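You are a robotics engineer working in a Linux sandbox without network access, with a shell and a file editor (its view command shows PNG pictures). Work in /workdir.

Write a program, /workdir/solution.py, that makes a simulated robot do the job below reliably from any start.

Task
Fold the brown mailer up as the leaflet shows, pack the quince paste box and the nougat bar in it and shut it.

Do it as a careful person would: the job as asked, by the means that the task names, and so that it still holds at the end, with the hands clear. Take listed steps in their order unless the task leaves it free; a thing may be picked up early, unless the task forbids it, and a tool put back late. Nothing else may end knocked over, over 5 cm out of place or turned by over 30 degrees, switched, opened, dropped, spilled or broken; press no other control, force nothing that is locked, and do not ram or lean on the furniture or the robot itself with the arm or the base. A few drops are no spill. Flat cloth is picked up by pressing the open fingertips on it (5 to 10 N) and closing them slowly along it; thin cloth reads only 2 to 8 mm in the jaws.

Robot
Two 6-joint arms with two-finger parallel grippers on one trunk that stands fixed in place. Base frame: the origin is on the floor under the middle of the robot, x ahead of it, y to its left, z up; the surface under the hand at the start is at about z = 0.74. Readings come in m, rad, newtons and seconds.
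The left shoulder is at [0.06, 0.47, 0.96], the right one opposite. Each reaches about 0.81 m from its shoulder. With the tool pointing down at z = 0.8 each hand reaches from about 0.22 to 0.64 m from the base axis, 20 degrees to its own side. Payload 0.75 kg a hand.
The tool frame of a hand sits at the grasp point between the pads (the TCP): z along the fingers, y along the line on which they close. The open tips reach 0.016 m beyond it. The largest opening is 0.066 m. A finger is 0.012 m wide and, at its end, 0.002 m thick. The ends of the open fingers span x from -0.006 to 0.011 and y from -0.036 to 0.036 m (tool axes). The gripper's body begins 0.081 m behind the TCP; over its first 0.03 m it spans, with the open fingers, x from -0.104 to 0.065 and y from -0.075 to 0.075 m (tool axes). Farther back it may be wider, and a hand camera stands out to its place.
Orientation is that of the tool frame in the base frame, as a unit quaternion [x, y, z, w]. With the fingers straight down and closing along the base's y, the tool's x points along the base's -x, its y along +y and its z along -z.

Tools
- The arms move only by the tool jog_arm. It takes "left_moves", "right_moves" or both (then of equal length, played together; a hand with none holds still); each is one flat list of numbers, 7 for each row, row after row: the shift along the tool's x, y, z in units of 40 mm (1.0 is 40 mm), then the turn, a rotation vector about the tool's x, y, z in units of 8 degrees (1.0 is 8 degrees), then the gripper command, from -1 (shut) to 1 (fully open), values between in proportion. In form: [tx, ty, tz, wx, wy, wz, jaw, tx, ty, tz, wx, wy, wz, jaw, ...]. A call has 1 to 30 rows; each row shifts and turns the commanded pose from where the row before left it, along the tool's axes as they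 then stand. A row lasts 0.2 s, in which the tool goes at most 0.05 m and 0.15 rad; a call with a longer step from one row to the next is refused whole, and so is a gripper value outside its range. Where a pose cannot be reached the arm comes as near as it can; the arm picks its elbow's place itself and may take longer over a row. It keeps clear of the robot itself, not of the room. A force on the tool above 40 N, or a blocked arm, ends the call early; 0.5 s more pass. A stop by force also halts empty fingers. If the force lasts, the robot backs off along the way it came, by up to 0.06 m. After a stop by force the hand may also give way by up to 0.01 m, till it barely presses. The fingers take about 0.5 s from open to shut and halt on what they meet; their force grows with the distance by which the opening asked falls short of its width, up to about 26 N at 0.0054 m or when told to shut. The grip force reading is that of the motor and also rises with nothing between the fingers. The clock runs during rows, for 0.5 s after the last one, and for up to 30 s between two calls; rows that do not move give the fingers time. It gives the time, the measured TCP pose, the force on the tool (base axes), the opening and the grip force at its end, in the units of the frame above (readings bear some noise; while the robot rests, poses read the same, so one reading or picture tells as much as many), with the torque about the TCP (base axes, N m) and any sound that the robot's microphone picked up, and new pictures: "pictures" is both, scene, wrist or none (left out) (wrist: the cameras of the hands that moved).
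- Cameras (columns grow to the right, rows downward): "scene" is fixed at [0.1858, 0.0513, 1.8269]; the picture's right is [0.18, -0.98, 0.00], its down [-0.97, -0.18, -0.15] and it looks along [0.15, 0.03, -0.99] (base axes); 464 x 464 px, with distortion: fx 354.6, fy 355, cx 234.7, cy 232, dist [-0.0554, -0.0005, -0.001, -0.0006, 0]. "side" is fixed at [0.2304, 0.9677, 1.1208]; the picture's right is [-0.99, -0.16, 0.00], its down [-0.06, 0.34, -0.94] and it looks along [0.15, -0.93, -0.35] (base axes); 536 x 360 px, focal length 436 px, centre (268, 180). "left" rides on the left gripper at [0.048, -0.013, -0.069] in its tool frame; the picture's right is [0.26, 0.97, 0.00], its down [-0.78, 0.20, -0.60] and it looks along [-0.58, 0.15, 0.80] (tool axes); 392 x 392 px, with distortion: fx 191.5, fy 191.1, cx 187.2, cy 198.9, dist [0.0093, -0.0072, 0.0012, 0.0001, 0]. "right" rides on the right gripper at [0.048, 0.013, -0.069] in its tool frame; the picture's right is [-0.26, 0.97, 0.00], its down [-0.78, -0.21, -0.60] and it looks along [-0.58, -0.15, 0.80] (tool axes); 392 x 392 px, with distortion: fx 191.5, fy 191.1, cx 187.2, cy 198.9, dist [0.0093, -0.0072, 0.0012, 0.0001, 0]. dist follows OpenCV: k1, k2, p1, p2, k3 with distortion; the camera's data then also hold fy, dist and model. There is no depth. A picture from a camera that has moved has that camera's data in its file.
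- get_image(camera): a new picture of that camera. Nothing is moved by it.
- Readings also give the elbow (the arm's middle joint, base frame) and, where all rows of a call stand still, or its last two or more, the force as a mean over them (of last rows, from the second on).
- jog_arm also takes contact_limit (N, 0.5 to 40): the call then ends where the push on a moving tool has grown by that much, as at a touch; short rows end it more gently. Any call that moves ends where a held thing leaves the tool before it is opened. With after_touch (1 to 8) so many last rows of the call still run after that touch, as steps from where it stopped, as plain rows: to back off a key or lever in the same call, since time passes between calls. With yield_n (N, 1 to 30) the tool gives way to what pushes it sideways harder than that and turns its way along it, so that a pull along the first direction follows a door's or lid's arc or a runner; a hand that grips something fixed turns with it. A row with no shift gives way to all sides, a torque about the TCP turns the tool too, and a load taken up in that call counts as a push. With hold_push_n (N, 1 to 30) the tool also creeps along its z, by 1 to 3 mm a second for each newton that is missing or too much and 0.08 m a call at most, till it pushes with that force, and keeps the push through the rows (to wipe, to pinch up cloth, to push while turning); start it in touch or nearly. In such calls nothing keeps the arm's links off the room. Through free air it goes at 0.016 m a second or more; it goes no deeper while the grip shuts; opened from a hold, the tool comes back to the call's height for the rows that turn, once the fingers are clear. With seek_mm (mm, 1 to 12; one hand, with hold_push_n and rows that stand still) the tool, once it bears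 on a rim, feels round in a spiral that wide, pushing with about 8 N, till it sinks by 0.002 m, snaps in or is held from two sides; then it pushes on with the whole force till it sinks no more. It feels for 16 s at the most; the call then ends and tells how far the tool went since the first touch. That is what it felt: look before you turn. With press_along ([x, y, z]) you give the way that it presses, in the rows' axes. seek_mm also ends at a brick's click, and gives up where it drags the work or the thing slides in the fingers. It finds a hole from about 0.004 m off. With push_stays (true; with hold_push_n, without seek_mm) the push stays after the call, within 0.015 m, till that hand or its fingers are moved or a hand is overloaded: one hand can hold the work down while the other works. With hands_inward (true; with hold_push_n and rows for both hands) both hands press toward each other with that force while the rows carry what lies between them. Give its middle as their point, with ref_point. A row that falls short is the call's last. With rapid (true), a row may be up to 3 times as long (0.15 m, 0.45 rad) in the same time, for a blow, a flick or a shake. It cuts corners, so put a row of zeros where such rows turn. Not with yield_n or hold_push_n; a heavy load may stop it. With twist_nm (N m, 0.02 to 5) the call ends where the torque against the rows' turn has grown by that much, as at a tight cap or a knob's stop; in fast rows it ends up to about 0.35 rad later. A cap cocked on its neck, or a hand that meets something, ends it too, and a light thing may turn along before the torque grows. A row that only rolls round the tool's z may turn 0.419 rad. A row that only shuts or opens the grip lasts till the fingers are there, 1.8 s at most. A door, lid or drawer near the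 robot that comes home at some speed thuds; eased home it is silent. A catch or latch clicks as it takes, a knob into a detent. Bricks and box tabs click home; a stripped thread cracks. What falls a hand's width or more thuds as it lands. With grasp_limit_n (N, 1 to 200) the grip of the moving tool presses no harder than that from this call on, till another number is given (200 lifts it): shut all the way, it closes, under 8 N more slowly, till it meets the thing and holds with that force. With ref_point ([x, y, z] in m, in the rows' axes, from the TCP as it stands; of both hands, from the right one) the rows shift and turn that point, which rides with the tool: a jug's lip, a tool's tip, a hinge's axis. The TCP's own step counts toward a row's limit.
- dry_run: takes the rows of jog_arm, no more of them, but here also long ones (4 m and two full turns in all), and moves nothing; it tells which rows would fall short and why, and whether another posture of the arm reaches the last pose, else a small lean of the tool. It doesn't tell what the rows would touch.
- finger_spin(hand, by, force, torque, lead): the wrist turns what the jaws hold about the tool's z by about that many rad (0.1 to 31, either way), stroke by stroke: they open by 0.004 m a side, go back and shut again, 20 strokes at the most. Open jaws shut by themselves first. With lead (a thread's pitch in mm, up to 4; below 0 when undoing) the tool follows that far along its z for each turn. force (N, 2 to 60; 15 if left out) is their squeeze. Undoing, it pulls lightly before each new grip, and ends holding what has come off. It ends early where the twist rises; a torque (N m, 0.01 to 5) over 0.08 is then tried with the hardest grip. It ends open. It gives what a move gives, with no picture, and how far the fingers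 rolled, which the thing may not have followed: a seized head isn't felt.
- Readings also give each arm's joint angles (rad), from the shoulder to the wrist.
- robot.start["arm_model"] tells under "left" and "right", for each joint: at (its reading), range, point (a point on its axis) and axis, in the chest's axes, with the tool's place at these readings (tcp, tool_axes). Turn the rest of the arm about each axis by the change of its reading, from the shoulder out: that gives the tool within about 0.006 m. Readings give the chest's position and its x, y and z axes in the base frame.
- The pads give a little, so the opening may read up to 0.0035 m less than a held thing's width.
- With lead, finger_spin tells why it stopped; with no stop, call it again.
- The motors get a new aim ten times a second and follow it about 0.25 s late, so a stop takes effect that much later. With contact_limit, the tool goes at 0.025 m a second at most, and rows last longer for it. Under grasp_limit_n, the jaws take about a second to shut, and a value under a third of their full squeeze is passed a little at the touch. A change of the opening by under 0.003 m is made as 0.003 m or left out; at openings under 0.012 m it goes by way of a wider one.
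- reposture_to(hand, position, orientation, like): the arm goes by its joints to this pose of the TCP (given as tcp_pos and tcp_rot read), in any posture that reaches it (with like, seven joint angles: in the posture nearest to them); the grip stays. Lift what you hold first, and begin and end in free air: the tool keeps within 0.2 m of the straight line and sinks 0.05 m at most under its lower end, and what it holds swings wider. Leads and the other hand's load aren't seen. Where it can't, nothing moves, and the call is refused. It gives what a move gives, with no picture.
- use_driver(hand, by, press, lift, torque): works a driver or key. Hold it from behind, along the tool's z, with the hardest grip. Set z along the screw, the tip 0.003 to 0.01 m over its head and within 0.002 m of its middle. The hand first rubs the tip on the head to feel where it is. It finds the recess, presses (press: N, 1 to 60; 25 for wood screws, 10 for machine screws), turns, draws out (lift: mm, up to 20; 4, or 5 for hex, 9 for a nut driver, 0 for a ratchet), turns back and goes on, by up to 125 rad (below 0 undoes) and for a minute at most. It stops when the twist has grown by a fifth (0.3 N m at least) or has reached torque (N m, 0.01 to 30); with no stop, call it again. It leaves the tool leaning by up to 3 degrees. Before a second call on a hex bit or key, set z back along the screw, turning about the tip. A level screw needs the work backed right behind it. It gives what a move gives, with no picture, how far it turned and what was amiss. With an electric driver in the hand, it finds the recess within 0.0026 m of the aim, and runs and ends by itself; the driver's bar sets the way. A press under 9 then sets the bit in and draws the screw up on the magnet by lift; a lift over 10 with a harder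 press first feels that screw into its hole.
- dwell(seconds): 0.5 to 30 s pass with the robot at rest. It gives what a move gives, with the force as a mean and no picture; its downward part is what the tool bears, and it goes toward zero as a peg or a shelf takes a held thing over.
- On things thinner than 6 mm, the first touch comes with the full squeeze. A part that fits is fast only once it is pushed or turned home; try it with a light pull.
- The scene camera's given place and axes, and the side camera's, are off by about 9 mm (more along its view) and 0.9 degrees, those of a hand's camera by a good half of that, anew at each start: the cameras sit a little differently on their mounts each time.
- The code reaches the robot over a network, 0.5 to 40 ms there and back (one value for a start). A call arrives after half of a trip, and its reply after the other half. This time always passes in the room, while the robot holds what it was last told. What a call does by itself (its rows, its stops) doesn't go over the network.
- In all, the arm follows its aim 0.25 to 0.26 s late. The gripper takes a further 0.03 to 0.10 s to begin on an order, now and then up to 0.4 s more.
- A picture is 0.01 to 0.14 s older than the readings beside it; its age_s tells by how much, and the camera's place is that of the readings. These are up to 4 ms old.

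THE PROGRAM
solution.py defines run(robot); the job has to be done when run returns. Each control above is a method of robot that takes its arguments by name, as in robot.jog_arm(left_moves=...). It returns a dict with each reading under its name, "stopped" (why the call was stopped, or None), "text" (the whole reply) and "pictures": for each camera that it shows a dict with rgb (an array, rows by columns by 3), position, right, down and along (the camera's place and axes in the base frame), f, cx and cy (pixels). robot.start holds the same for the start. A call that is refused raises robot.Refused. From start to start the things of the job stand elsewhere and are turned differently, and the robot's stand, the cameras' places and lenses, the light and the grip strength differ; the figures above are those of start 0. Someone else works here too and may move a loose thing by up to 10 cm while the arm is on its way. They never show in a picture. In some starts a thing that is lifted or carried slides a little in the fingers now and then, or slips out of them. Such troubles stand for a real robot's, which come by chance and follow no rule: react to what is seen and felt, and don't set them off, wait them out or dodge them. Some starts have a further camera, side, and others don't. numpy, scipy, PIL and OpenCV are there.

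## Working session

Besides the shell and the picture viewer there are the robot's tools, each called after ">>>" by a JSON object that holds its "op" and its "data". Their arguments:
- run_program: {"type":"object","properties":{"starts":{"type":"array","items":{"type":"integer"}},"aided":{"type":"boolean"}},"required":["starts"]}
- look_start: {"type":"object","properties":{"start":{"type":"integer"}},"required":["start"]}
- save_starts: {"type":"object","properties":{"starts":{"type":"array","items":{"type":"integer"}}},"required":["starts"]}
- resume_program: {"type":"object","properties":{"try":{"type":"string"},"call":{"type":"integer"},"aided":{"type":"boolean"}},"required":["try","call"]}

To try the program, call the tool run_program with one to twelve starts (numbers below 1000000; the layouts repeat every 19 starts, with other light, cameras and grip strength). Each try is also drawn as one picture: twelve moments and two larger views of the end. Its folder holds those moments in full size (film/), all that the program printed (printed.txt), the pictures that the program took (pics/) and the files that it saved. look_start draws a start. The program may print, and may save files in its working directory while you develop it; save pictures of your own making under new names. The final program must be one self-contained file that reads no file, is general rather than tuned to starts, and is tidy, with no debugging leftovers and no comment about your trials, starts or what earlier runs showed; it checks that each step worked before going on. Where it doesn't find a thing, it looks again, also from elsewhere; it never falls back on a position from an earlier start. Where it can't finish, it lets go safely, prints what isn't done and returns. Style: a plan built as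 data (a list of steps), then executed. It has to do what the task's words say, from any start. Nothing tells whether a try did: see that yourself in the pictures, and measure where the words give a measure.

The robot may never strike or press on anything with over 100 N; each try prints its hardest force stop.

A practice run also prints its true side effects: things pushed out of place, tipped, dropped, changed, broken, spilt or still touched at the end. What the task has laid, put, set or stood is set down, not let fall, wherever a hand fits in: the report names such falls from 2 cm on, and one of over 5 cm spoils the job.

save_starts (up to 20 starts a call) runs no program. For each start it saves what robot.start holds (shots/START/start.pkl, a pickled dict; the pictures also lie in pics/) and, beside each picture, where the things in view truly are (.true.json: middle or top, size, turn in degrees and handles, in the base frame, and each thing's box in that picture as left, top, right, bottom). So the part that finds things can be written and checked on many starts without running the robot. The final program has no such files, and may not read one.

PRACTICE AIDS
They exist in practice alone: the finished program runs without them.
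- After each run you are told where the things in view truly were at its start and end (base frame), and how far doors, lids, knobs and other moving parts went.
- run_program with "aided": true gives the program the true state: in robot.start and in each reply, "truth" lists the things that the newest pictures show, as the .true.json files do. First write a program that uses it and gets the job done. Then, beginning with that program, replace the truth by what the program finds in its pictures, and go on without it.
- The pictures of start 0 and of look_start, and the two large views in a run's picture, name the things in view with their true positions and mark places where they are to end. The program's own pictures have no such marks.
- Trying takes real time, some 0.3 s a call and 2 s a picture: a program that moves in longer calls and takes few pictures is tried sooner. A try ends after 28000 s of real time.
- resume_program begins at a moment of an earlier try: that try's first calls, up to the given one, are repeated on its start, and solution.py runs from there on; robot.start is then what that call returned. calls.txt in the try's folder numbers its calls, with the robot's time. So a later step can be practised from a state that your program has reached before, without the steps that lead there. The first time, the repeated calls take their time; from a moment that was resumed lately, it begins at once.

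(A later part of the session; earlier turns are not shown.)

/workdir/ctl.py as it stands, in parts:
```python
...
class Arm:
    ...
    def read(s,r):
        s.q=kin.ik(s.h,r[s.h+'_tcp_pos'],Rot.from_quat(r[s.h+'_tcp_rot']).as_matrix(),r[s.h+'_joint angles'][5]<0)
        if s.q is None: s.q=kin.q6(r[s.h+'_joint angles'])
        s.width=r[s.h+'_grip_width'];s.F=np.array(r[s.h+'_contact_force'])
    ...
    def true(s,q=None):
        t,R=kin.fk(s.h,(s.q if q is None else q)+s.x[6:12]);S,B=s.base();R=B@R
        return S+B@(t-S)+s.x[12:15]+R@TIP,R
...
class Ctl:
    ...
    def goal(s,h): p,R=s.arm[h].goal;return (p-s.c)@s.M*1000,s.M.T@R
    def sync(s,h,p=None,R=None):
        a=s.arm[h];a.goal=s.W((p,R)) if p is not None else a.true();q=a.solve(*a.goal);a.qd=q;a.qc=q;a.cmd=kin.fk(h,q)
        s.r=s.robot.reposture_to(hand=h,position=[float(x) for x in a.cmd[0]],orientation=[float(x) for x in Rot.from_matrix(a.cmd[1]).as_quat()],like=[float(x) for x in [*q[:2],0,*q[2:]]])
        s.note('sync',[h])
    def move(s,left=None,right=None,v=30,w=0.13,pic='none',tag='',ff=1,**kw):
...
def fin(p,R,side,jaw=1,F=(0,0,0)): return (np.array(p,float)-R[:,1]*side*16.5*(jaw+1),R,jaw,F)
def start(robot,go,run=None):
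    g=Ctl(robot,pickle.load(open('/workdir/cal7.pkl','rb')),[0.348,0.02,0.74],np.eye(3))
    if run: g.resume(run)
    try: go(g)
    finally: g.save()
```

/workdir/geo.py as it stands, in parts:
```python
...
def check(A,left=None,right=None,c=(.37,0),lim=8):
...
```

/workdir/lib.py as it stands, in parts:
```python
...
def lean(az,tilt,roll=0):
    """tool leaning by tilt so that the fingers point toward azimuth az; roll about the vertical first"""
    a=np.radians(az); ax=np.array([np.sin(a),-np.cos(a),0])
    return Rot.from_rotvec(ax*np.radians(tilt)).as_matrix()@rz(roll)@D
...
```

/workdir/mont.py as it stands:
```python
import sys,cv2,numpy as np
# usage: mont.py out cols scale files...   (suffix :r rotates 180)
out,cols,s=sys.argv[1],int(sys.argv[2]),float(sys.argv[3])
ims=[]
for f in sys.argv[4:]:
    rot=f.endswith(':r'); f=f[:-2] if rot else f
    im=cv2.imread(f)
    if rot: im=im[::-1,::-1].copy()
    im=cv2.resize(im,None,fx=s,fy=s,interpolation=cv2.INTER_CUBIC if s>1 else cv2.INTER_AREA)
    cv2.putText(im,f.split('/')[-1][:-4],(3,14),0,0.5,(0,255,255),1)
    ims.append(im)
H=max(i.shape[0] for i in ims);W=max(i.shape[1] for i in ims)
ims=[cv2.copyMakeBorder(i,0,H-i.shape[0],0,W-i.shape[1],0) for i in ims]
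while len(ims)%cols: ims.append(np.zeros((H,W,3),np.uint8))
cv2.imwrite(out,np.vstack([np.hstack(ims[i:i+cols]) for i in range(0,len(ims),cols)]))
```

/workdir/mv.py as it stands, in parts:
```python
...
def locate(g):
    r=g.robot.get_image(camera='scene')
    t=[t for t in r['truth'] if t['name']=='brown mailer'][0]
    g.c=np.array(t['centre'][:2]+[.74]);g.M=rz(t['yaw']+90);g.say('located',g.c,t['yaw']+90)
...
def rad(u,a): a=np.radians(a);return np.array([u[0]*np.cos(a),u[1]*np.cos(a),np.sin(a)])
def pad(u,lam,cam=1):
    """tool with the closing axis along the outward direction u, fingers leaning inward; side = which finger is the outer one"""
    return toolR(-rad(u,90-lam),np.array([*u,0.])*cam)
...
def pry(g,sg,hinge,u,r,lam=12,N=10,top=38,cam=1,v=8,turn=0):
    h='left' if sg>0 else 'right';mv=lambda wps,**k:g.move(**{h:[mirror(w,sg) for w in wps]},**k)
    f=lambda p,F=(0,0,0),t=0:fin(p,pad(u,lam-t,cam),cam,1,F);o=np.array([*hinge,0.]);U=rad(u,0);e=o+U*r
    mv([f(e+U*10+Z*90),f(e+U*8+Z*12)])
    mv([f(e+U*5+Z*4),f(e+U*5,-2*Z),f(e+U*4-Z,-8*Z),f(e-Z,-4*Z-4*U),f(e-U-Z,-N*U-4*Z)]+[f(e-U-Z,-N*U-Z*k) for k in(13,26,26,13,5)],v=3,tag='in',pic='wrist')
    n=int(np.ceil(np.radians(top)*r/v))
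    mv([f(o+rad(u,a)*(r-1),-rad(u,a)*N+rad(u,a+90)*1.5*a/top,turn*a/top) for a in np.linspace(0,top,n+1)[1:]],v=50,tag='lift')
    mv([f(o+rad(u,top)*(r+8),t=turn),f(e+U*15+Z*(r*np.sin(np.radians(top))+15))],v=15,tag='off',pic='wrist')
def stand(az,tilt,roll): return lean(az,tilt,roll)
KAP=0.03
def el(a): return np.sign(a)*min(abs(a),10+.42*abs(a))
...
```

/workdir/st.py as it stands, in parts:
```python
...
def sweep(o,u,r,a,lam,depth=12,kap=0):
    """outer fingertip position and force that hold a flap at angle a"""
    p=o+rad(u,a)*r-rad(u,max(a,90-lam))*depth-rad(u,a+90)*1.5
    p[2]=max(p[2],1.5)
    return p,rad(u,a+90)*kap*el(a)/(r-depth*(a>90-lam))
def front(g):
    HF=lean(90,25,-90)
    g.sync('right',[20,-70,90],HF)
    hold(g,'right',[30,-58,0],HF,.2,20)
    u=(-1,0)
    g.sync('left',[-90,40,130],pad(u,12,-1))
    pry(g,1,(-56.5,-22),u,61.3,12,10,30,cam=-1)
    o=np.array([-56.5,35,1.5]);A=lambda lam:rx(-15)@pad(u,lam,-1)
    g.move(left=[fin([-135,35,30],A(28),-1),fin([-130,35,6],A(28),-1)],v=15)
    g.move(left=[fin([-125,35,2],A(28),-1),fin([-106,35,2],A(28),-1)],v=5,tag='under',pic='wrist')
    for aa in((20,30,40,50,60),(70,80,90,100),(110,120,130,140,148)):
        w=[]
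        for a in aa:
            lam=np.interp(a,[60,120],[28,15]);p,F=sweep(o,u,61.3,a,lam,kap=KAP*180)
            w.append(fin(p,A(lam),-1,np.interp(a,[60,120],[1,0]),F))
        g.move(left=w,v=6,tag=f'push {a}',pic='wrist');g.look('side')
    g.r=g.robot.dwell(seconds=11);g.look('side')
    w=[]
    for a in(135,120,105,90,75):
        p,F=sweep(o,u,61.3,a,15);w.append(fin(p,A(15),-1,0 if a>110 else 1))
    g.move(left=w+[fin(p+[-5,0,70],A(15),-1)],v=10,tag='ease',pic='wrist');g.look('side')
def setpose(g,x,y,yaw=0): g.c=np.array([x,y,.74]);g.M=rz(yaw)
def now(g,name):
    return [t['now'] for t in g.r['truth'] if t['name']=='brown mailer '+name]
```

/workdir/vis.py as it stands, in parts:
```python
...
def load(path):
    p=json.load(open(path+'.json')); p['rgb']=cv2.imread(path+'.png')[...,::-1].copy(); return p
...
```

```bash
cd /workdir && cat runs/024_start7/out.txt | cut -c1-110 | grep -v '^     '
```

```text
65 resumed after  L[-40, -14, 19] e[0.4, 0.7, -0.1] F[0, -2, 1] R[83, -49, 4] e[-0.2, 1.6, 2.4] F[0, -1, 25] |
66  L[-92, -30, 15] e[0.9, 0.3, 0.2] F[-4, 7, 2] | M[0, 1, 0] y0 t0 BW=41
69 in L[-84, -29, 0] e[0.1, 0.6, -2.1] F[-10, 5, 7] | M[1, 1, 0] y0 t0 BW=41
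70 lift 0 L[-84, -30, 0] e[0.1, 0.4, -2.9] F[-10, 2, -3] | M[1, 1, 0] y0 t0 BW=41
71 lift 3 L[-84, -29, 4] e[0.1, 0.5, -2.4] F[-9, 2, -4] | M[1, 1, 0] y0 t0 BW=41 FW=4
71 lift 6 L[-83, -30, 6] e[0.4, 0.3, -3.0] F[-8, -2, -4] | M[1, 1, 0] y0 t0 BW=41 FW=6
72 lift 10 L[-83, -30, 10] e[-0.2, 0.2, -3.3] F[-8, -1, -5] | M[1, 1, 0] y0 t0 BW=41 FW=9
73 lift 15 L[-82, -29, 14] e[-0.5, 0.9, -4.9] F[-10, 2, -6] | M[1, 1, 1] y0 t0 BW=41 FW=12
74 lift 20 L[-81, -29, 18] e[-0.6, 1.1, -5.5] F[-9, 2, -6] | M[2, 1, 1] y0 t0 BW=41 FW=17
74 lift 25 L[-79, -29, 24] e[-0.9, 1.2, -4.5] F[-10, 1, -4] | M[2, 1, 1] y0 t0 BW=41 FW=22
75 lift 30 L[-76, -29, 29] e[-0.4, 1.2, -3.6] F[-10, 2, -3] | M[2, 1, 0] y0 t0 BW=41 FW=28
76 off L[-101, -30, 48] e[-0.6, 0.4, 0.4] F[5, -9, -2] | M[2, 1, 0] y0 t0 BW=41 FW=8
located [0.403 0.028 0.74 ] 0.0
78  L[-96, -33, 31] e[1.2, -3.0, 2.8] F[0, 2, 1] | M0 BW=41 FW=8
81 in L[-85, -30, 15] e[3.1, 0.2, -0.7] F[-8, 3, 10] | M0 BW=41 FW=8
82 lift 0 L[-80, -27, 15] e[8.0, 2.9, -1.4] F[-4, 1, -2] | M0 BW=41 FW=12
83 lift 3 L[-78, -26, 21] e[9.9, 3.5, 1.5] F[-2, -2, -5] | M0 BW=41 FW=18
83 lift 6 L[-77, -26, 24] e[10.7, 3.8, 1.1] F[-2, -4, -6] | M0 BW=41 FW=21
84 lift 10 L[-77, -26, 26] e[10.0, 4.3, -1.1] F[-2, 0, -6] | M[0, 0, 1] y0 t0 BW=41 FW=23
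85 lift 15 L[-76, -25, 30] e[9.8, 4.6, -2.5] F[-2, -2, -7] | M[0, 0, 1] y0 t0 BW=41 FW=26
86 lift 20 L[-76, -25, 33] e[9.0, 5.3, -4.1] F[-2, -2, -7] | M[0, 0, 1] y0 t0 BW=41 FW=28
86 lift 25 L[-74, -24, 38] e[9.0, 5.6, -4.2] F[-2, -2, -7] | M[0, 0, 1] y0 t0 BW=41 FW=33
87 lift 30 L[-72, -24, 41] e[8.1, 6.3, -5.3] F[-4, -1, -8] | M[0, 0, 1] y0 t0 BW=41 FW=36
88 off L[-105, -30, 63] e[-0.7, 0.2, 1.0] F[2, -7, -2] | M0 BW=41 FW=13
located [0.403 0.028 0.74 ] 0.0
90  L[-92, -29, 15] e[1.3, 0.5, -0.1] F[-4, 8, 2] | M0 BW=41 FW=13
93 in L[-83, -28, 0] e[1.4, 1.9, -1.9] F[-5, 1, 6] | M0 BW=41 FW=13
94 lift 0 L[-81, -28, 0] e[2.9, 2.2, -2.8] F[-3, -4, -2] | M0 BW=41 FW=13
95 lift 3 L[-79, -30, 8] e[4.9, 0.4, 1.7] F[-3, 0, -4] | M0 BW=41 FW=20
96 lift 6 L[-78, -29, 11] e[5.6, 0.5, 1.9] F[-2, -2, -6] | M0 BW=41 FW=24
96 lift 10 L[-78, -29, 15] e[5.5, 1.1, 1.2] F[-2, -1, -4] | M0 BW=41 FW=26
97 lift 15 L[-77, -29, 18] e[4.8, 1.5, -0.6] F[-3, 0, -6] | M0 BW=41 FW=27
98 lift 20 L[-76, -28, 22] e[4.6, 1.8, -1.6] F[-3, 0, -5] | M0 BW=41 FW=30
98 lift 25 L[-73, -28, 26] e[4.8, 1.7, -2.5] F[-3, 0, -7] | M[0, 0, 1] y0 t0 BW=41 FW=34
99 lift 30 L[-71, -28, 30] e[4.8, 1.7, -3.4] F[-2, -1, -8] | M[0, 0, 1] y0 t0 BW=41 FW=38
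100 off L[-100, -30, 48] e[0.4, -0.0, 0.5] F[4, -7, -2] | M0 BW=41 FW=15
located [0.403 0.028 0.74 ] 0.0
```

```bash
cd /workdir
python3 - <<'EOF'
s=open('st.py').read()
s=s.replace("""    g.sync('left',[-90,40,130],pad(u,12,-1))
    pry(g,1,(-56.5,-22),u,61.3,12,10,30,cam=-1)
""","""    g.sync('left',[-90,40,130],pad(u,12,-1))
    front2(g)
def front2(g):
    u=(-1,0)
    pry(g,1,(-56.5,-22),u,61.3,5,10,36,cam=-1)
""").replace("[-135,35,30]","[-128,35,30]").replace("[-130,35,6]","[-126,35,6]").replace("[-125,35,2]","[-122,35,2]").replace("[-106,35,2]","[-110,35,2]")
open('st.py','w').write(s)
EOF
cat > solution.py <<'EOF'
import sys; sys.path.insert(0,'/workdir')
from st import *
def run(robot): start(robot,go,'022_start7')
def go(g):
    setpose(g,.401,.027)
    front2(g)
    locate(g)
EOF
```

```text
(no output)
```

>>> {"op": "resume_program", "data": {"try": "022_start7", "call": 29, "aided": true}}

```text
start 7: the program ran to its end; ended at 100 s after 17 calls; force stops 0; side effects: gift box is still touched; picture: runs/025_start7/film.png
truly, at the start (base frame, m): brown mailer middle [0.348, 0.02, 0.741], turned -90.0 degrees; quince paste box middle [0.379, -0.353, 0.749], turned -91.0 degrees; brown mailer inside top [0.352, 0.02, 0.743], turned -90.0 degrees; nougat bar middle [0.384, 0.422, 0.749], turned 41.0 degrees; brown mailer left inner wall middle [0.348, 0.214, 0.741], turned to 0.0 degrees (shut 90.0, open 0.0); brown mailer left wall top middle [0.348, 0.18, 0.741], turned to 0.0 degrees (shut 90.0, open 0.0); brown mailer left back ear middle [0.435, 0.135, 0.741], turned to 0.0 degrees (shut 90.0, open 0.0); brown mailer left outer wall middle [0.348, 0.145, 0.741], turned to -0.0 degrees (shut 90.0, open 0.0);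 brown mailer left lid wing middle [0.523, 0.125, 0.741], turned to 0.0 degrees (shut 90.0, open 0.0); brown mailer left front ear middle [0.261, 0.135, 0.741], turned to -0.0 degrees (shut 90.0, open 0.0); brown mailer back wall middle [0.436, 0.02, 0.741], turned to -0.0 degrees (shut 90.0, open 0.0); brown mailer right front ear middle [0.261, -0.095, 0.741], turned to -0.0 degrees (shut 90.0, open 0.0); brown mailer right outer wall middle [0.348, -0.105, 0.741], turned to -0.0 degrees (shut 90.0, open 0.0); brown mailer lid middle [0.522, 0.02, 0.741], turned to -0.0 degrees (shut 90.0, open 0.0); brown mailer right wall top middle [0.348, -0.14, 0.741], turned to 0.0 degrees (shut 90.0, open 0.0); brown mailer front wall middle [0.26, 0.02, 0.741], turned to 0.0 degrees (shut 90.0, open 0.0)
truly, at the end (base frame, m): brown mailer middle [0.404, 0.029, 0.741], turned -91.0 degrees; quince paste box middle [0.379, -0.353, 0.749], turned -91.0 degrees; brown mailer inside top [0.408, 0.029, 0.743], turned -91.0 degrees; nougat bar middle [0.384, 0.422, 0.749], turned 41.0 degrees; brown mailer right outer wall middle [0.402, -0.096, 0.742], turned to 0.0 degrees (shut 90.0, open 0.0); brown mailer right back ear middle [0.482, -0.088, 0.761], turned to 0.2 degrees (shut 90.0, open 0.0); brown mailer back wall middle [0.485, 0.027, 0.762], turned to 41.3 degrees (shut 90.0, open 0.0); brown mailer right wall top middle [0.402, -0.131, 0.742], turned to -0.0 degrees (shut 90.0, open 0.0); brown mailer right front ear middle [0.316, -0.085, 0.744], turned to 0.2 degrees (shut 90.0, open 0.0); brown mailer right inner wall middle [0.401, -0.165, 0.742], turned to -0.0 degrees (shut 90.0, open 0.0); brown mailer right lid wing middle [0.548, -0.079, 0.819], turned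 to 0.2 degrees (shut 90.0, open 0.0); brown mailer front wall middle [0.317, 0.03, 0.744], turned to 4.1 degrees (shut 90.0, open 0.0); brown mailer lid middle [0.55, 0.026, 0.819], turned to -0.5 degrees (shut 90.0, open 0.0); brown mailer left front ear middle [0.32, 0.145, 0.744], turned to 0.0 degrees (shut 90.0, open 0.0); brown mailer left outer wall middle [0.406, 0.154, 0.742], turned to 0.3 degrees (shut 90.0, open 0.0); brown mailer left back ear middle [0.485, 0.142, 0.761], turned to 0.1 degrees (shut 90.0, open 0.0)
truly, parts that move: brown mailer left inner wall turns from 90 (shut) to 0 (open) degrees: 0 at the start, 0 to 0 on the way, 0 at the end; brown mailer left wall top turns from 90 (shut) to 0 (open) degrees: 0 at the start, -0.1 to 0 on the way, -0.1 at the end; brown mailer left back ear turns from 90 (shut) to 0 (open) degrees: 0 at the start, 0 to 0.1 on the way, 0.1 at the end; brown mailer left outer wall turns from 90 (shut) to 0 (open) degrees: -0 at the start, -0 to 0.3 on the way, 0.3 at the end; brown mailer left lid wing turns from 90 (shut) to 0 (open) degrees: 0 at the start, 0 to 0 on the way, 0 at the end; brown mailer left front ear turns from 90 (shut) to 0 (open) degrees: -0 at the start, -0 to -0 on the way, 0 at the end; brown mailer back wall turns from 90 (shut) to 0 (open) degrees: -0 at the start, -0 to 41.3 on the way, 41.3 at the end; brown mailer right front ear turns from 90 (shut) to 0 (open) degrees: -0 at the start, -0 to 0.2 on the way, 0.2 at the end
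```

```bash
cd /workdir && cat runs/025_start7/out.txt | cut -c1-130; python3 mont.py v/a.png 3 1 $(ls runs/025_start7/pics/*side.png | tail -5) $(ls runs/025_start7/pics/*scene.png | tail -1)
```

```text
65 resumed after  L[-40, -14, 19] e[0.4, 0.7, -0.1] F[0, -2, 1] R[83, -49, 4] e[-0.2, 1.6, 2.4] F[0, -1, 25] | M[53, 8, 0] y0 t0 B
67  L[-93, -21, 15] e[-0.1, 0.8, 0.1] F[0, -2, 2] | M[0, 1, 0] y0 t0 BW=41
70 in L[-84, -21, 0] e[0.0, 0.9, -2.0] F[-12, 8, 6] | M[0, 1, 0] y0 t0 BW=41
72 lift L[-60, -16, 38] e[12.6, 5.9, -0.3] F[-1, 1, -4] | M[2, 1, 0] y0 t0 BW=41 FW=3
73 off L[-99, -23, 55] e[1.0, -0.6, 0.8] F[4, -8, -1] | M[2, 1, 0] y0 t0 BW=41 FW=3
75  L[-97, 37, 22] e[0.1, -1.6, 1.1] F[-1, 1, 2] | M[2, 1, 0] y0 t0 BW=41 FW=3
76 under L[-86, 38, 15] e[-5.5, -1.5, -1.9] F[-8, 7, 4] | M[2, 1, 0] y0 t0 BW=41 FW=2
79 push 60 L[-50, 38, 63] e[3.7, -0.6, 4.5] F[-1, 1, -4] | M[3, 2, 0] y-1 t0 BW=41 FW=4
   M[3, 2, 0] y-1 t0 BW=41 FW=4
81 push 100 L[-23, 40, 59] e[6.0, 3.0, 1.2] F[-5, 4, 2] | M[3, 2, 0] y-1 t0 BW=41 FW=4
   M[3, 2, 0] y-1 t0 BW=41 FW=4
84 push 148 L[3, 41, 26] e[2.3, 5.0, -6.5] F[-4, 5, 2] | M[3, 2, 0] y-1 t0 BW=41 FW=4
   M[3, 2, 0] y-1 t0 BW=41 FW=4
   M[3, 2, 0] y-1 t0 BW=41 FW=4
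100 ease L[-45, 36, 128] e[-1.3, -1.1, 0.9] F[-1, 1, -3] | M[3, 2, 0] y-1 t0 BW=41 FW=4
   M[3, 2, 0] y-1 t0 BW=41 FW=4
located [0.404 0.029 0.74 ] -1.0
```

View /workdir/v/a.png

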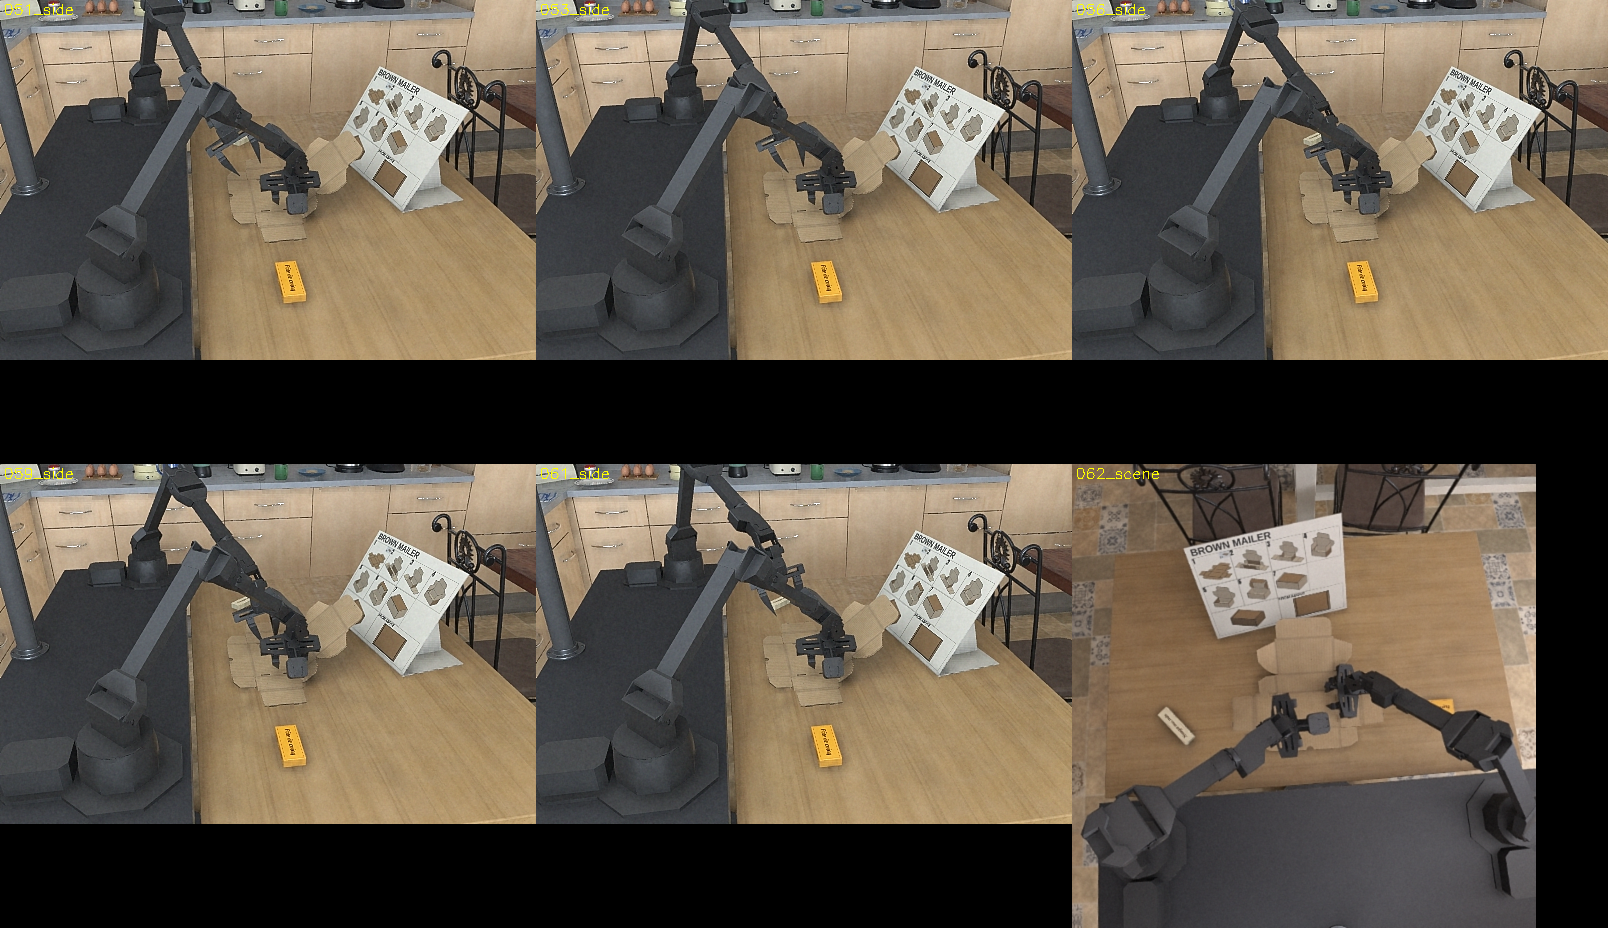

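```bash
cd /workdir && cat > solution.py <<'EOF'
import sys; sys.path.insert(0,'/workdir')
from st import *
def run(robot): start(robot,go,'022_start7')
def go(g):
    setpose(g,.401,.027)
    p,R=g.goal('right')
    g.move(right=[(p,R,.2,[-8,0,-26])]*2,tag='firm')
    u=(-1,0);cam=-1;r=61.3
    for y,lam,N in((-30,5,18),):
        f=lambda p,F=(0,0,0),t=0:fin(p,pad(u,lam-t,cam),cam,1,F);o=np.array([-56.5,y,0.]);U=rad(u,0);e=o+U*r
        mv=lambda w,**k:g.move(left=w,**k)
        mv([f(e+U*12+Z*40),f(e+U*8+Z*12)])
        mv([f(e+U*5+Z*4),f(e+U*5,-2*Z),f(e+U*4-Z,-8*Z),f(e-Z,-4*Z-4*U),f(e-U-Z,-10*U-4*Z)]+[f(e-U-Z,-N*U-Z*k) for k in(13,22,22,13,5)],v=3,tag='in',pic='wrist')
        for a in(0,7,14,21,28,35,42,49):
            mv([f(o+rad(u,a)*(r-1),-rad(u,a)*N+rad(u,a+90)*.055*180*el(a)/r)],v=50,tag=f'lift {a}')
            g.say('    ',now(g,'front wall'))
        mv([f(o+rad(u,49)*(r+8)),f(e+U*15+Z*65)],v=15,tag='off',pic='wrist')
        locate(g)
EOF
```

```text
(no output)
```

>>> {"op": "resume_program", "data": {"try": "022_start7", "call": 29, "aided": true}}

```text
start 7: the program ran to its end; ended at 78 s after 13 calls; force stops 0; side effects: gift box is still touched; picture: runs/026_start7/film.png
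truly, at the start (base frame, m): brown mailer middle [0.348, 0.02, 0.741], turned -90.0 degrees; quince paste box middle [0.379, -0.353, 0.749], turned -91.0 degrees; brown mailer inside top [0.352, 0.02, 0.743], turned -90.0 degrees; nougat bar middle [0.384, 0.422, 0.749], turned 41.0 degrees; brown mailer left inner wall middle [0.348, 0.214, 0.741], turned to 0.0 degrees (shut 90.0, open 0.0); brown mailer left wall top middle [0.348, 0.18, 0.741], turned to 0.0 degrees (shut 90.0, open 0.0); brown mailer left back ear middle [0.435, 0.135, 0.741], turned to 0.0 degrees (shut 90.0, open 0.0); brown mailer left outer wall middle [0.348, 0.145, 0.741], turned to -0.0 degrees (shut 90.0, open 0.0); brown mailer left lid wing middle [0.523, 0.125, 0.741], turned to 0.0 degrees (shut 90.0, open 0.0); brown mailer left front ear middle [0.261, 0.135, 0.741], turned to -0.0 degrees (shut 90.0, open 0.0); brown mailer back wall middle [0.436, 0.02, 0.741], turned to -0.0 degrees (shut 90.0, open 0.0); brown mailer right front ear middle [0.261, -0.095, 0.741], turned to -0.0 degrees (shut 90.0, open 0.0); brown mailer right outer wall middle [0.348, -0.105, 0.741], turned to -0.0 degrees (shut 90.0, open 0.0); brown mailer lid middle [0.522, 0.02, 0.741], turned to -0.0 degrees (shut 90.0, open 0.0); brown mailer right wall top middle [0.348, -0.14, 0.741], turned to 0.0 degrees (shut 90.0, open 0.0); brown mailer front wall middle [0.26, 0.02, 0.741], turned to 0.0 degrees (shut 90.0, open 0.0)
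truly, at the end (base frame, m): brown mailer middle [0.402, 0.028, 0.741], turned -90.0 degrees; quince paste box middle [0.379, -0.353, 0.749], turned -91.0 degrees; brown mailer inside top [0.406, 0.028, 0.743], turned -90.0 degrees; nougat bar middle [0.384, 0.422, 0.749], turned 41.0 degrees; brown mailer right outer wall middle [0.402, -0.097, 0.741], turned to 0.0 degrees (shut 90.0, open 0.0); brown mailer right back ear middle [0.481, -0.087, 0.761], turned to 0.2 degrees (shut 90.0, open 0.0); brown mailer front wall middle [0.318, 0.027, 0.757], turned to 29.2 degrees (shut 90.0, open 0.0); brown mailer back wall middle [0.482, 0.028, 0.762], turned to 41.2 degrees (shut 90.0, open 0.0); brown mailer right wall top middle [0.402, -0.132, 0.742], turned to -0.0 degrees (shut 90.0, open 0.0); brown mailer right front ear middle [0.319, -0.088, 0.756], turned to 0.2 degrees (shut 90.0, open 0.0); brown mailer right inner wall middle [0.402, -0.166, 0.742], turned to -0.0 degrees (shut 90.0, open 0.0); brown mailer right lid wing middle [0.548, -0.077, 0.819], turned to 0.2 degrees (shut 90.0, open 0.0); brown mailer lid middle [0.547, 0.028, 0.819], turned to -0.4 degrees (shut 90.0, open 0.0); brown mailer left front ear middle [0.318, 0.142, 0.756], turned to 0.0 degrees (shut 90.0, open 0.0); brown mailer left back ear middle [0.48, 0.143, 0.761], turned to 0.1 degrees (shut 90.0, open 0.0); brown mailer left outer wall middle [0.401, 0.153, 0.742], turned to 0.0 degrees (shut 90.0, open 0.0)
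truly, parts that move: brown mailer left inner wall turns from 90 (shut) to 0 (open) degrees: 0 at the start, 0 to 0 on the way, 0 at the end; brown mailer left wall top turns from 90 (shut) to 0 (open) degrees: 0 at the start, 0 to 0 on the way, 0 at the end; brown mailer left back ear turns from 90 (shut) to 0 (open) degrees: 0 at the start, 0 to 0.1 on the way, 0.1 at the end; brown mailer left outer wall turns from 90 (shut) to 0 (open) degrees: -0 at the start, -0 to -0 on the way, 0 at the end; brown mailer left lid wing turns from 90 (shut) to 0 (open) degrees: 0 at the start, 0 to 0 on the way, 0 at the end; brown mailer left front ear turns from 90 (shut) to 0 (open) degrees: -0 at the start, -0 to -0 on the way, 0 at the end; brown mailer back wall turns from 90 (shut) to 0 (open) degrees: -0 at the start, -0 to 41.2 on the way, 41.2 at the end; brown mailer right front ear turns from 90 (shut) to 0 (open) degrees: -0 at the start, -0 to 0.2 on the way, 0.2 at the end
```

```bash
cd /workdir && cat runs/026_start7/out.txt | cut -c1-110
```

```text
65 resumed after  L[-40, -14, 19] e[0.4, 0.7, -0.1] F[0, -2, 1] R[83, -49, 4] e[-0.2, 1.6, 2.4] F[0, -1, 25] |
66 firm R[30, -56, 4] e[-0.3, 1.8, 2.4] F[11, 2, 29] | M[0, 1, 0] y0 t0 BW=41
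67  L[-92, -30, 15] e[1.4, 0.4, 0.4] F[-4, 7, 2] | M[0, 1, 0] y0 t0 BW=41
70 in L[-84, -30, 0] e[0.0, 0.3, -2.0] F[-21, 10, 6] | M[0, 1, 0] y0 t0 BW=41
71 lift 0 L[-84, -30, 0] e[0.0, 0.1, -3.0] F[-16, -1, -2] | M[0, 1, 0] y0 t0 BW=41
     [0.3]
72 lift 7 L[-84, -30, 6] e[-0.3, -0.2, -3.7] F[-14, 0, -4] | M[0, 1, 0] y0 t0 BW=41 FW=6
     [6.4]
72 lift 14 L[-83, -30, 13] e[-0.7, -0.5, -4.3] F[-15, 0, -4] | M[0, 1, 0] y0 t0 BW=41 FW=12
     [12.1]
73 lift 21 L[-81, -30, 21] e[-0.8, -0.2, -3.5] F[-16, 1, -3] | M[1, 1, 0] y0 t0 BW=41 FW=20
     [19.6]
74 lift 28 L[-77, -30, 29] e[-0.6, -0.1, -2.1] F[-16, 2, -1] | M[1, 1, 0] y0 t0 BW=41 FW=28
     [27.6]
75 lift 35 L[-72, -30, 38] e[1.0, -0.2, 1.0] F[-14, 3, 2] | M[1, 1, 0] y0 t0 BW=41 FW=38
     [37.6]
76 lift 42 L[-65, -29, 44] e[3.4, 0.6, 1.1] F[-10, 0, 1] | M[1, 1, 0] y0 t0 BW=41 FW=48
     [48.0]
76 lift 49 L[-49, -25, 51] e[14.0, 5.4, 2.4] F[-8, 5, 1] | M[1, 1, 0] y0 t0 BW=41 FW=65
     [64.9]
78 off L[-100, -30, 69] e[0.4, -0.3, 1.3] F[6, -9, -2] | M[1, 1, 0] y0 t0 BW=41 FW=29
located [0.402 0.028 0.74 ] 0.0
```

```bash
cd /workdir
sed -i 's/^KAP=0.03/KAP=0.048/' mv.py
python3 - <<'EOF'
import json,glob
for i in range(19):
    T={t['name']:t for t in json.load(open(glob.glob(f'shots/{i}/pics/*scene*.true.json')[0]))['things']}
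    f=lambda n:(T[n]['centre'][:2],T[n]['yaw']) if n in T else None
    print(i,f('brown mailer'),f('quince paste box'),f('nougat bar'),len(glob.glob(f'shots/{i}/pics/*side.png')))
from st import *
u=(-1,0);c=(.375,.0)
S=dict(back=85,lid=-37,wingL=10)
for HF in (([27,-60,1],lean(90,30,-90),-1),([27,-60,1],lean(80,30,-90),-1),([25,-60,1],lean(75,35,-90),-1),([25,-60,1],lean(75,35,90),-1),([25,-60,1],lean(90,35,180),-1)):
    print(check(S,fin([-118,-25,0],pad(u,5,-1),-1),HF,c))
    o=np.array([-56.5,35,1.5]);A=lambda lam:rx(-15)@pad(u,lam,-1)
    p,F=sweep(o,u,61.3,148,15);print('   ',check(dict(S,front=148),fin(p,A(15),-1,0),HF,c))
EOF
```

```text
0 ([0.297, 0.061], -89.0) ([0.348, -0.318], 33.0) ([0.305, 0.479], 19.0) 1
1 ([0.346, 0.109], -89.0) ([0.408, -0.261], 19.0) ([0.426, 0.564], -78.0) 1
2 ([0.348, -0.03], -90.0) ([0.394, -0.431], -124.0) ([0.403, 0.301], 1.0) 1
3 ([0.292, 0.019], -89.0) ([0.309, -0.386], 25.0) ([0.342, 0.415], 145.0) 1
4 ([0.348, 0.12], -90.0) ([0.422, -0.29], -168.0) ([0.378, 0.492], -165.0) 1
5 ([0.341, -0.081], -93.0) ([0.377, -0.447], -84.0) ([0.393, 0.33], -85.0) 1
6 ([0.348, -0.03], -90.0) ([0.405, -0.404], -90.0) ([0.367, 0.348], -102.0) 1
7 ([0.348, 0.02], -90.0) ([0.379, -0.353], -91.0) ([0.384, 0.422], 41.0) 1
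8 ([0.298, -0.03], -90.0) ([0.371, -0.422], -34.0) ([0.309, 0.357], -95.0) 1
9 ([0.298, 0.02], -90.0) ([0.323, -0.35], 161.0) ([0.325, 0.385], 11.0) 1
10 ([0.296, 0.059], -92.0) ([0.353, -0.299], -26.0) ([0.336, 0.449], 114.0) 1
11 ([0.29, 0.11], -89.0) ([0.353, -0.265], -102.0) ([0.323, 0.532], -120.0) 1
12 ([0.348, -0.03], -90.0) ([0.406, -0.385], 8.0) ([0.402, 0.341], 150.0) 1
13 ([0.294, -0.036], -94.0) ([0.335, -0.431], -78.0) ([0.313, 0.366], 90.0) 1
14 ([0.298, -0.08], -90.0) ([0.308, -0.459], 47.0) ([0.355, 0.318], 179.0) 1
15 ([0.298, -0.08], -90.0) ([0.356, -0.481], -169.0) ([0.327, 0.285], -2.0) 1
16 ([0.348, 0.02], -90.0) ([0.358, -0.381], 108.0) ([0.392, 0.396], -118.0) 1
17 ([0.344, 0.117], -91.0) ([0.376, -0.259], -107.0) ([0.414, 0.528], -100.0) 1
18 ([0.298, 0.12], -90.0) ([0.336, -0.284], 95.0) ([0.361, 0.46], 2.0) 1
L:m17 q3=65 q456=[-5, 61, -20] f+/floor=3 f+/front=4 f+/table=6 f-/front=0 f-/table=-0 R:m27 q3=93 q456=[46, 31, 94] f+/floor=-5 f+/back=8 f+/bearR=5 f+/table=-2 f-/floor=-5 f-/table=-2 rail/lid=1 rail/wingR=-29 hands dummy/rail=14
    L:m32 q3=91 q456=[-8, 31, -26] f-/front=-1 R:m27 q3=93 q456=[46, 31, 94] f+/floor=-5 f+/back=8 f+/bearR=5 f+/table=-2 f-/floor=-5 f-/table=-2 rail/lid=1 rail/wingR=-29 hands dummy/body=43
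L:m17 q3=65 q456=[-5, 61, -20] f+/floor=3 f+/front=4 f+/table=6 f-/front=0 f-/table=-0 R:m29 q3=97 q456=[47, 24, 93] f+/floor=-5 f+/table=-2 f-/floor=-5 f-/table=-2 rail/lid=2 rail/wingR=-19 hands dummy/rail=4
    L:m32 q3=91 q456=[-8, 31, -26] f-/front=-1 R:m29 q3=97 q456=[47, 24, 93] f+/floor=-5 f+/table=-2 f-/floor=-5 f-/front=8 f-/fearR=6 f-/table=-2 rail/lid=2 rail/wingR=-19 hands dummy/body=41
L:m17 q3=65 q456=[-5, 61, -20] f+/floor=3 f+/front=4 f+/table=6 f-/front=0 f-/table=-0 R:m30 q3=102 q456=[69, 19, 70] f+/floor=-5 f+/table=-2 f-/floor=-5 f-/outerR=7 f-/table=-2 rail/wingR=-10 hands dummy/rail=8
    L:m32 q3=91 q456=[-8, 31, -26] f-/front=-1 R:m30 q3=102 q456=[69, 19, 70] f+/floor=-5 f+/table=-2 f-/floor=-5 f-/front=3 f-/fearR=0 f-/outerR=7 f-/table=-2 rail/wingR=-10 hands dummy/f+=45
L:m17 q3=65 q456=[-5, 61, -20] f+/floor=3 f+/front=4 f+/table=6 f-/front=0 f-/table=-0 R:m30 q3=101 q456=[66, 19, -106] f+/floor=-5 f+/table=-2 f-/floor=-5 f-/table=-2 rail/lid=7 rail/wingR=-10 hands rail/dummy=-5
    L:m32 q3=91 q456=[-8, 31, -26] f-/front=-1 R:m30 q3=101 q456=[66, 19, -106] f+/floor=-5 f+/front=3 f+/fearR=1 f+/table=-2 f-/floor=-5 f-/table=-2 rail/lid=7 rail/wingR=-10 hands dummy/dummy=-15
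L:m17 q3=65 q456=[-5, 61, -20] f+/floor=3 f+/front=4 f+/table=6 f-/front=0 f-/table=-0 R:m4 q3=97 q456=[60, 30, 171] f+/floor=-3 f+/table=-0 f-/floor=-2 f-/table=1 cam/bearR=-3 cam/wingR=-4 hands dummy/dummy=-26
    L:m32 q3=91 q456=[-8, 31, -26] f-/front=-1 R:m4 q3=97 q456=[60, 30, 171] f+/floor=-3 f+/front=-0 f+/fearR=-2 f+/table=-0 f-/floor=-2 f-/front=2 f-/fearR=5 f-/table=1 cam/bearR=-3 cam/wingR=-4 hands dummy/rail=28
```

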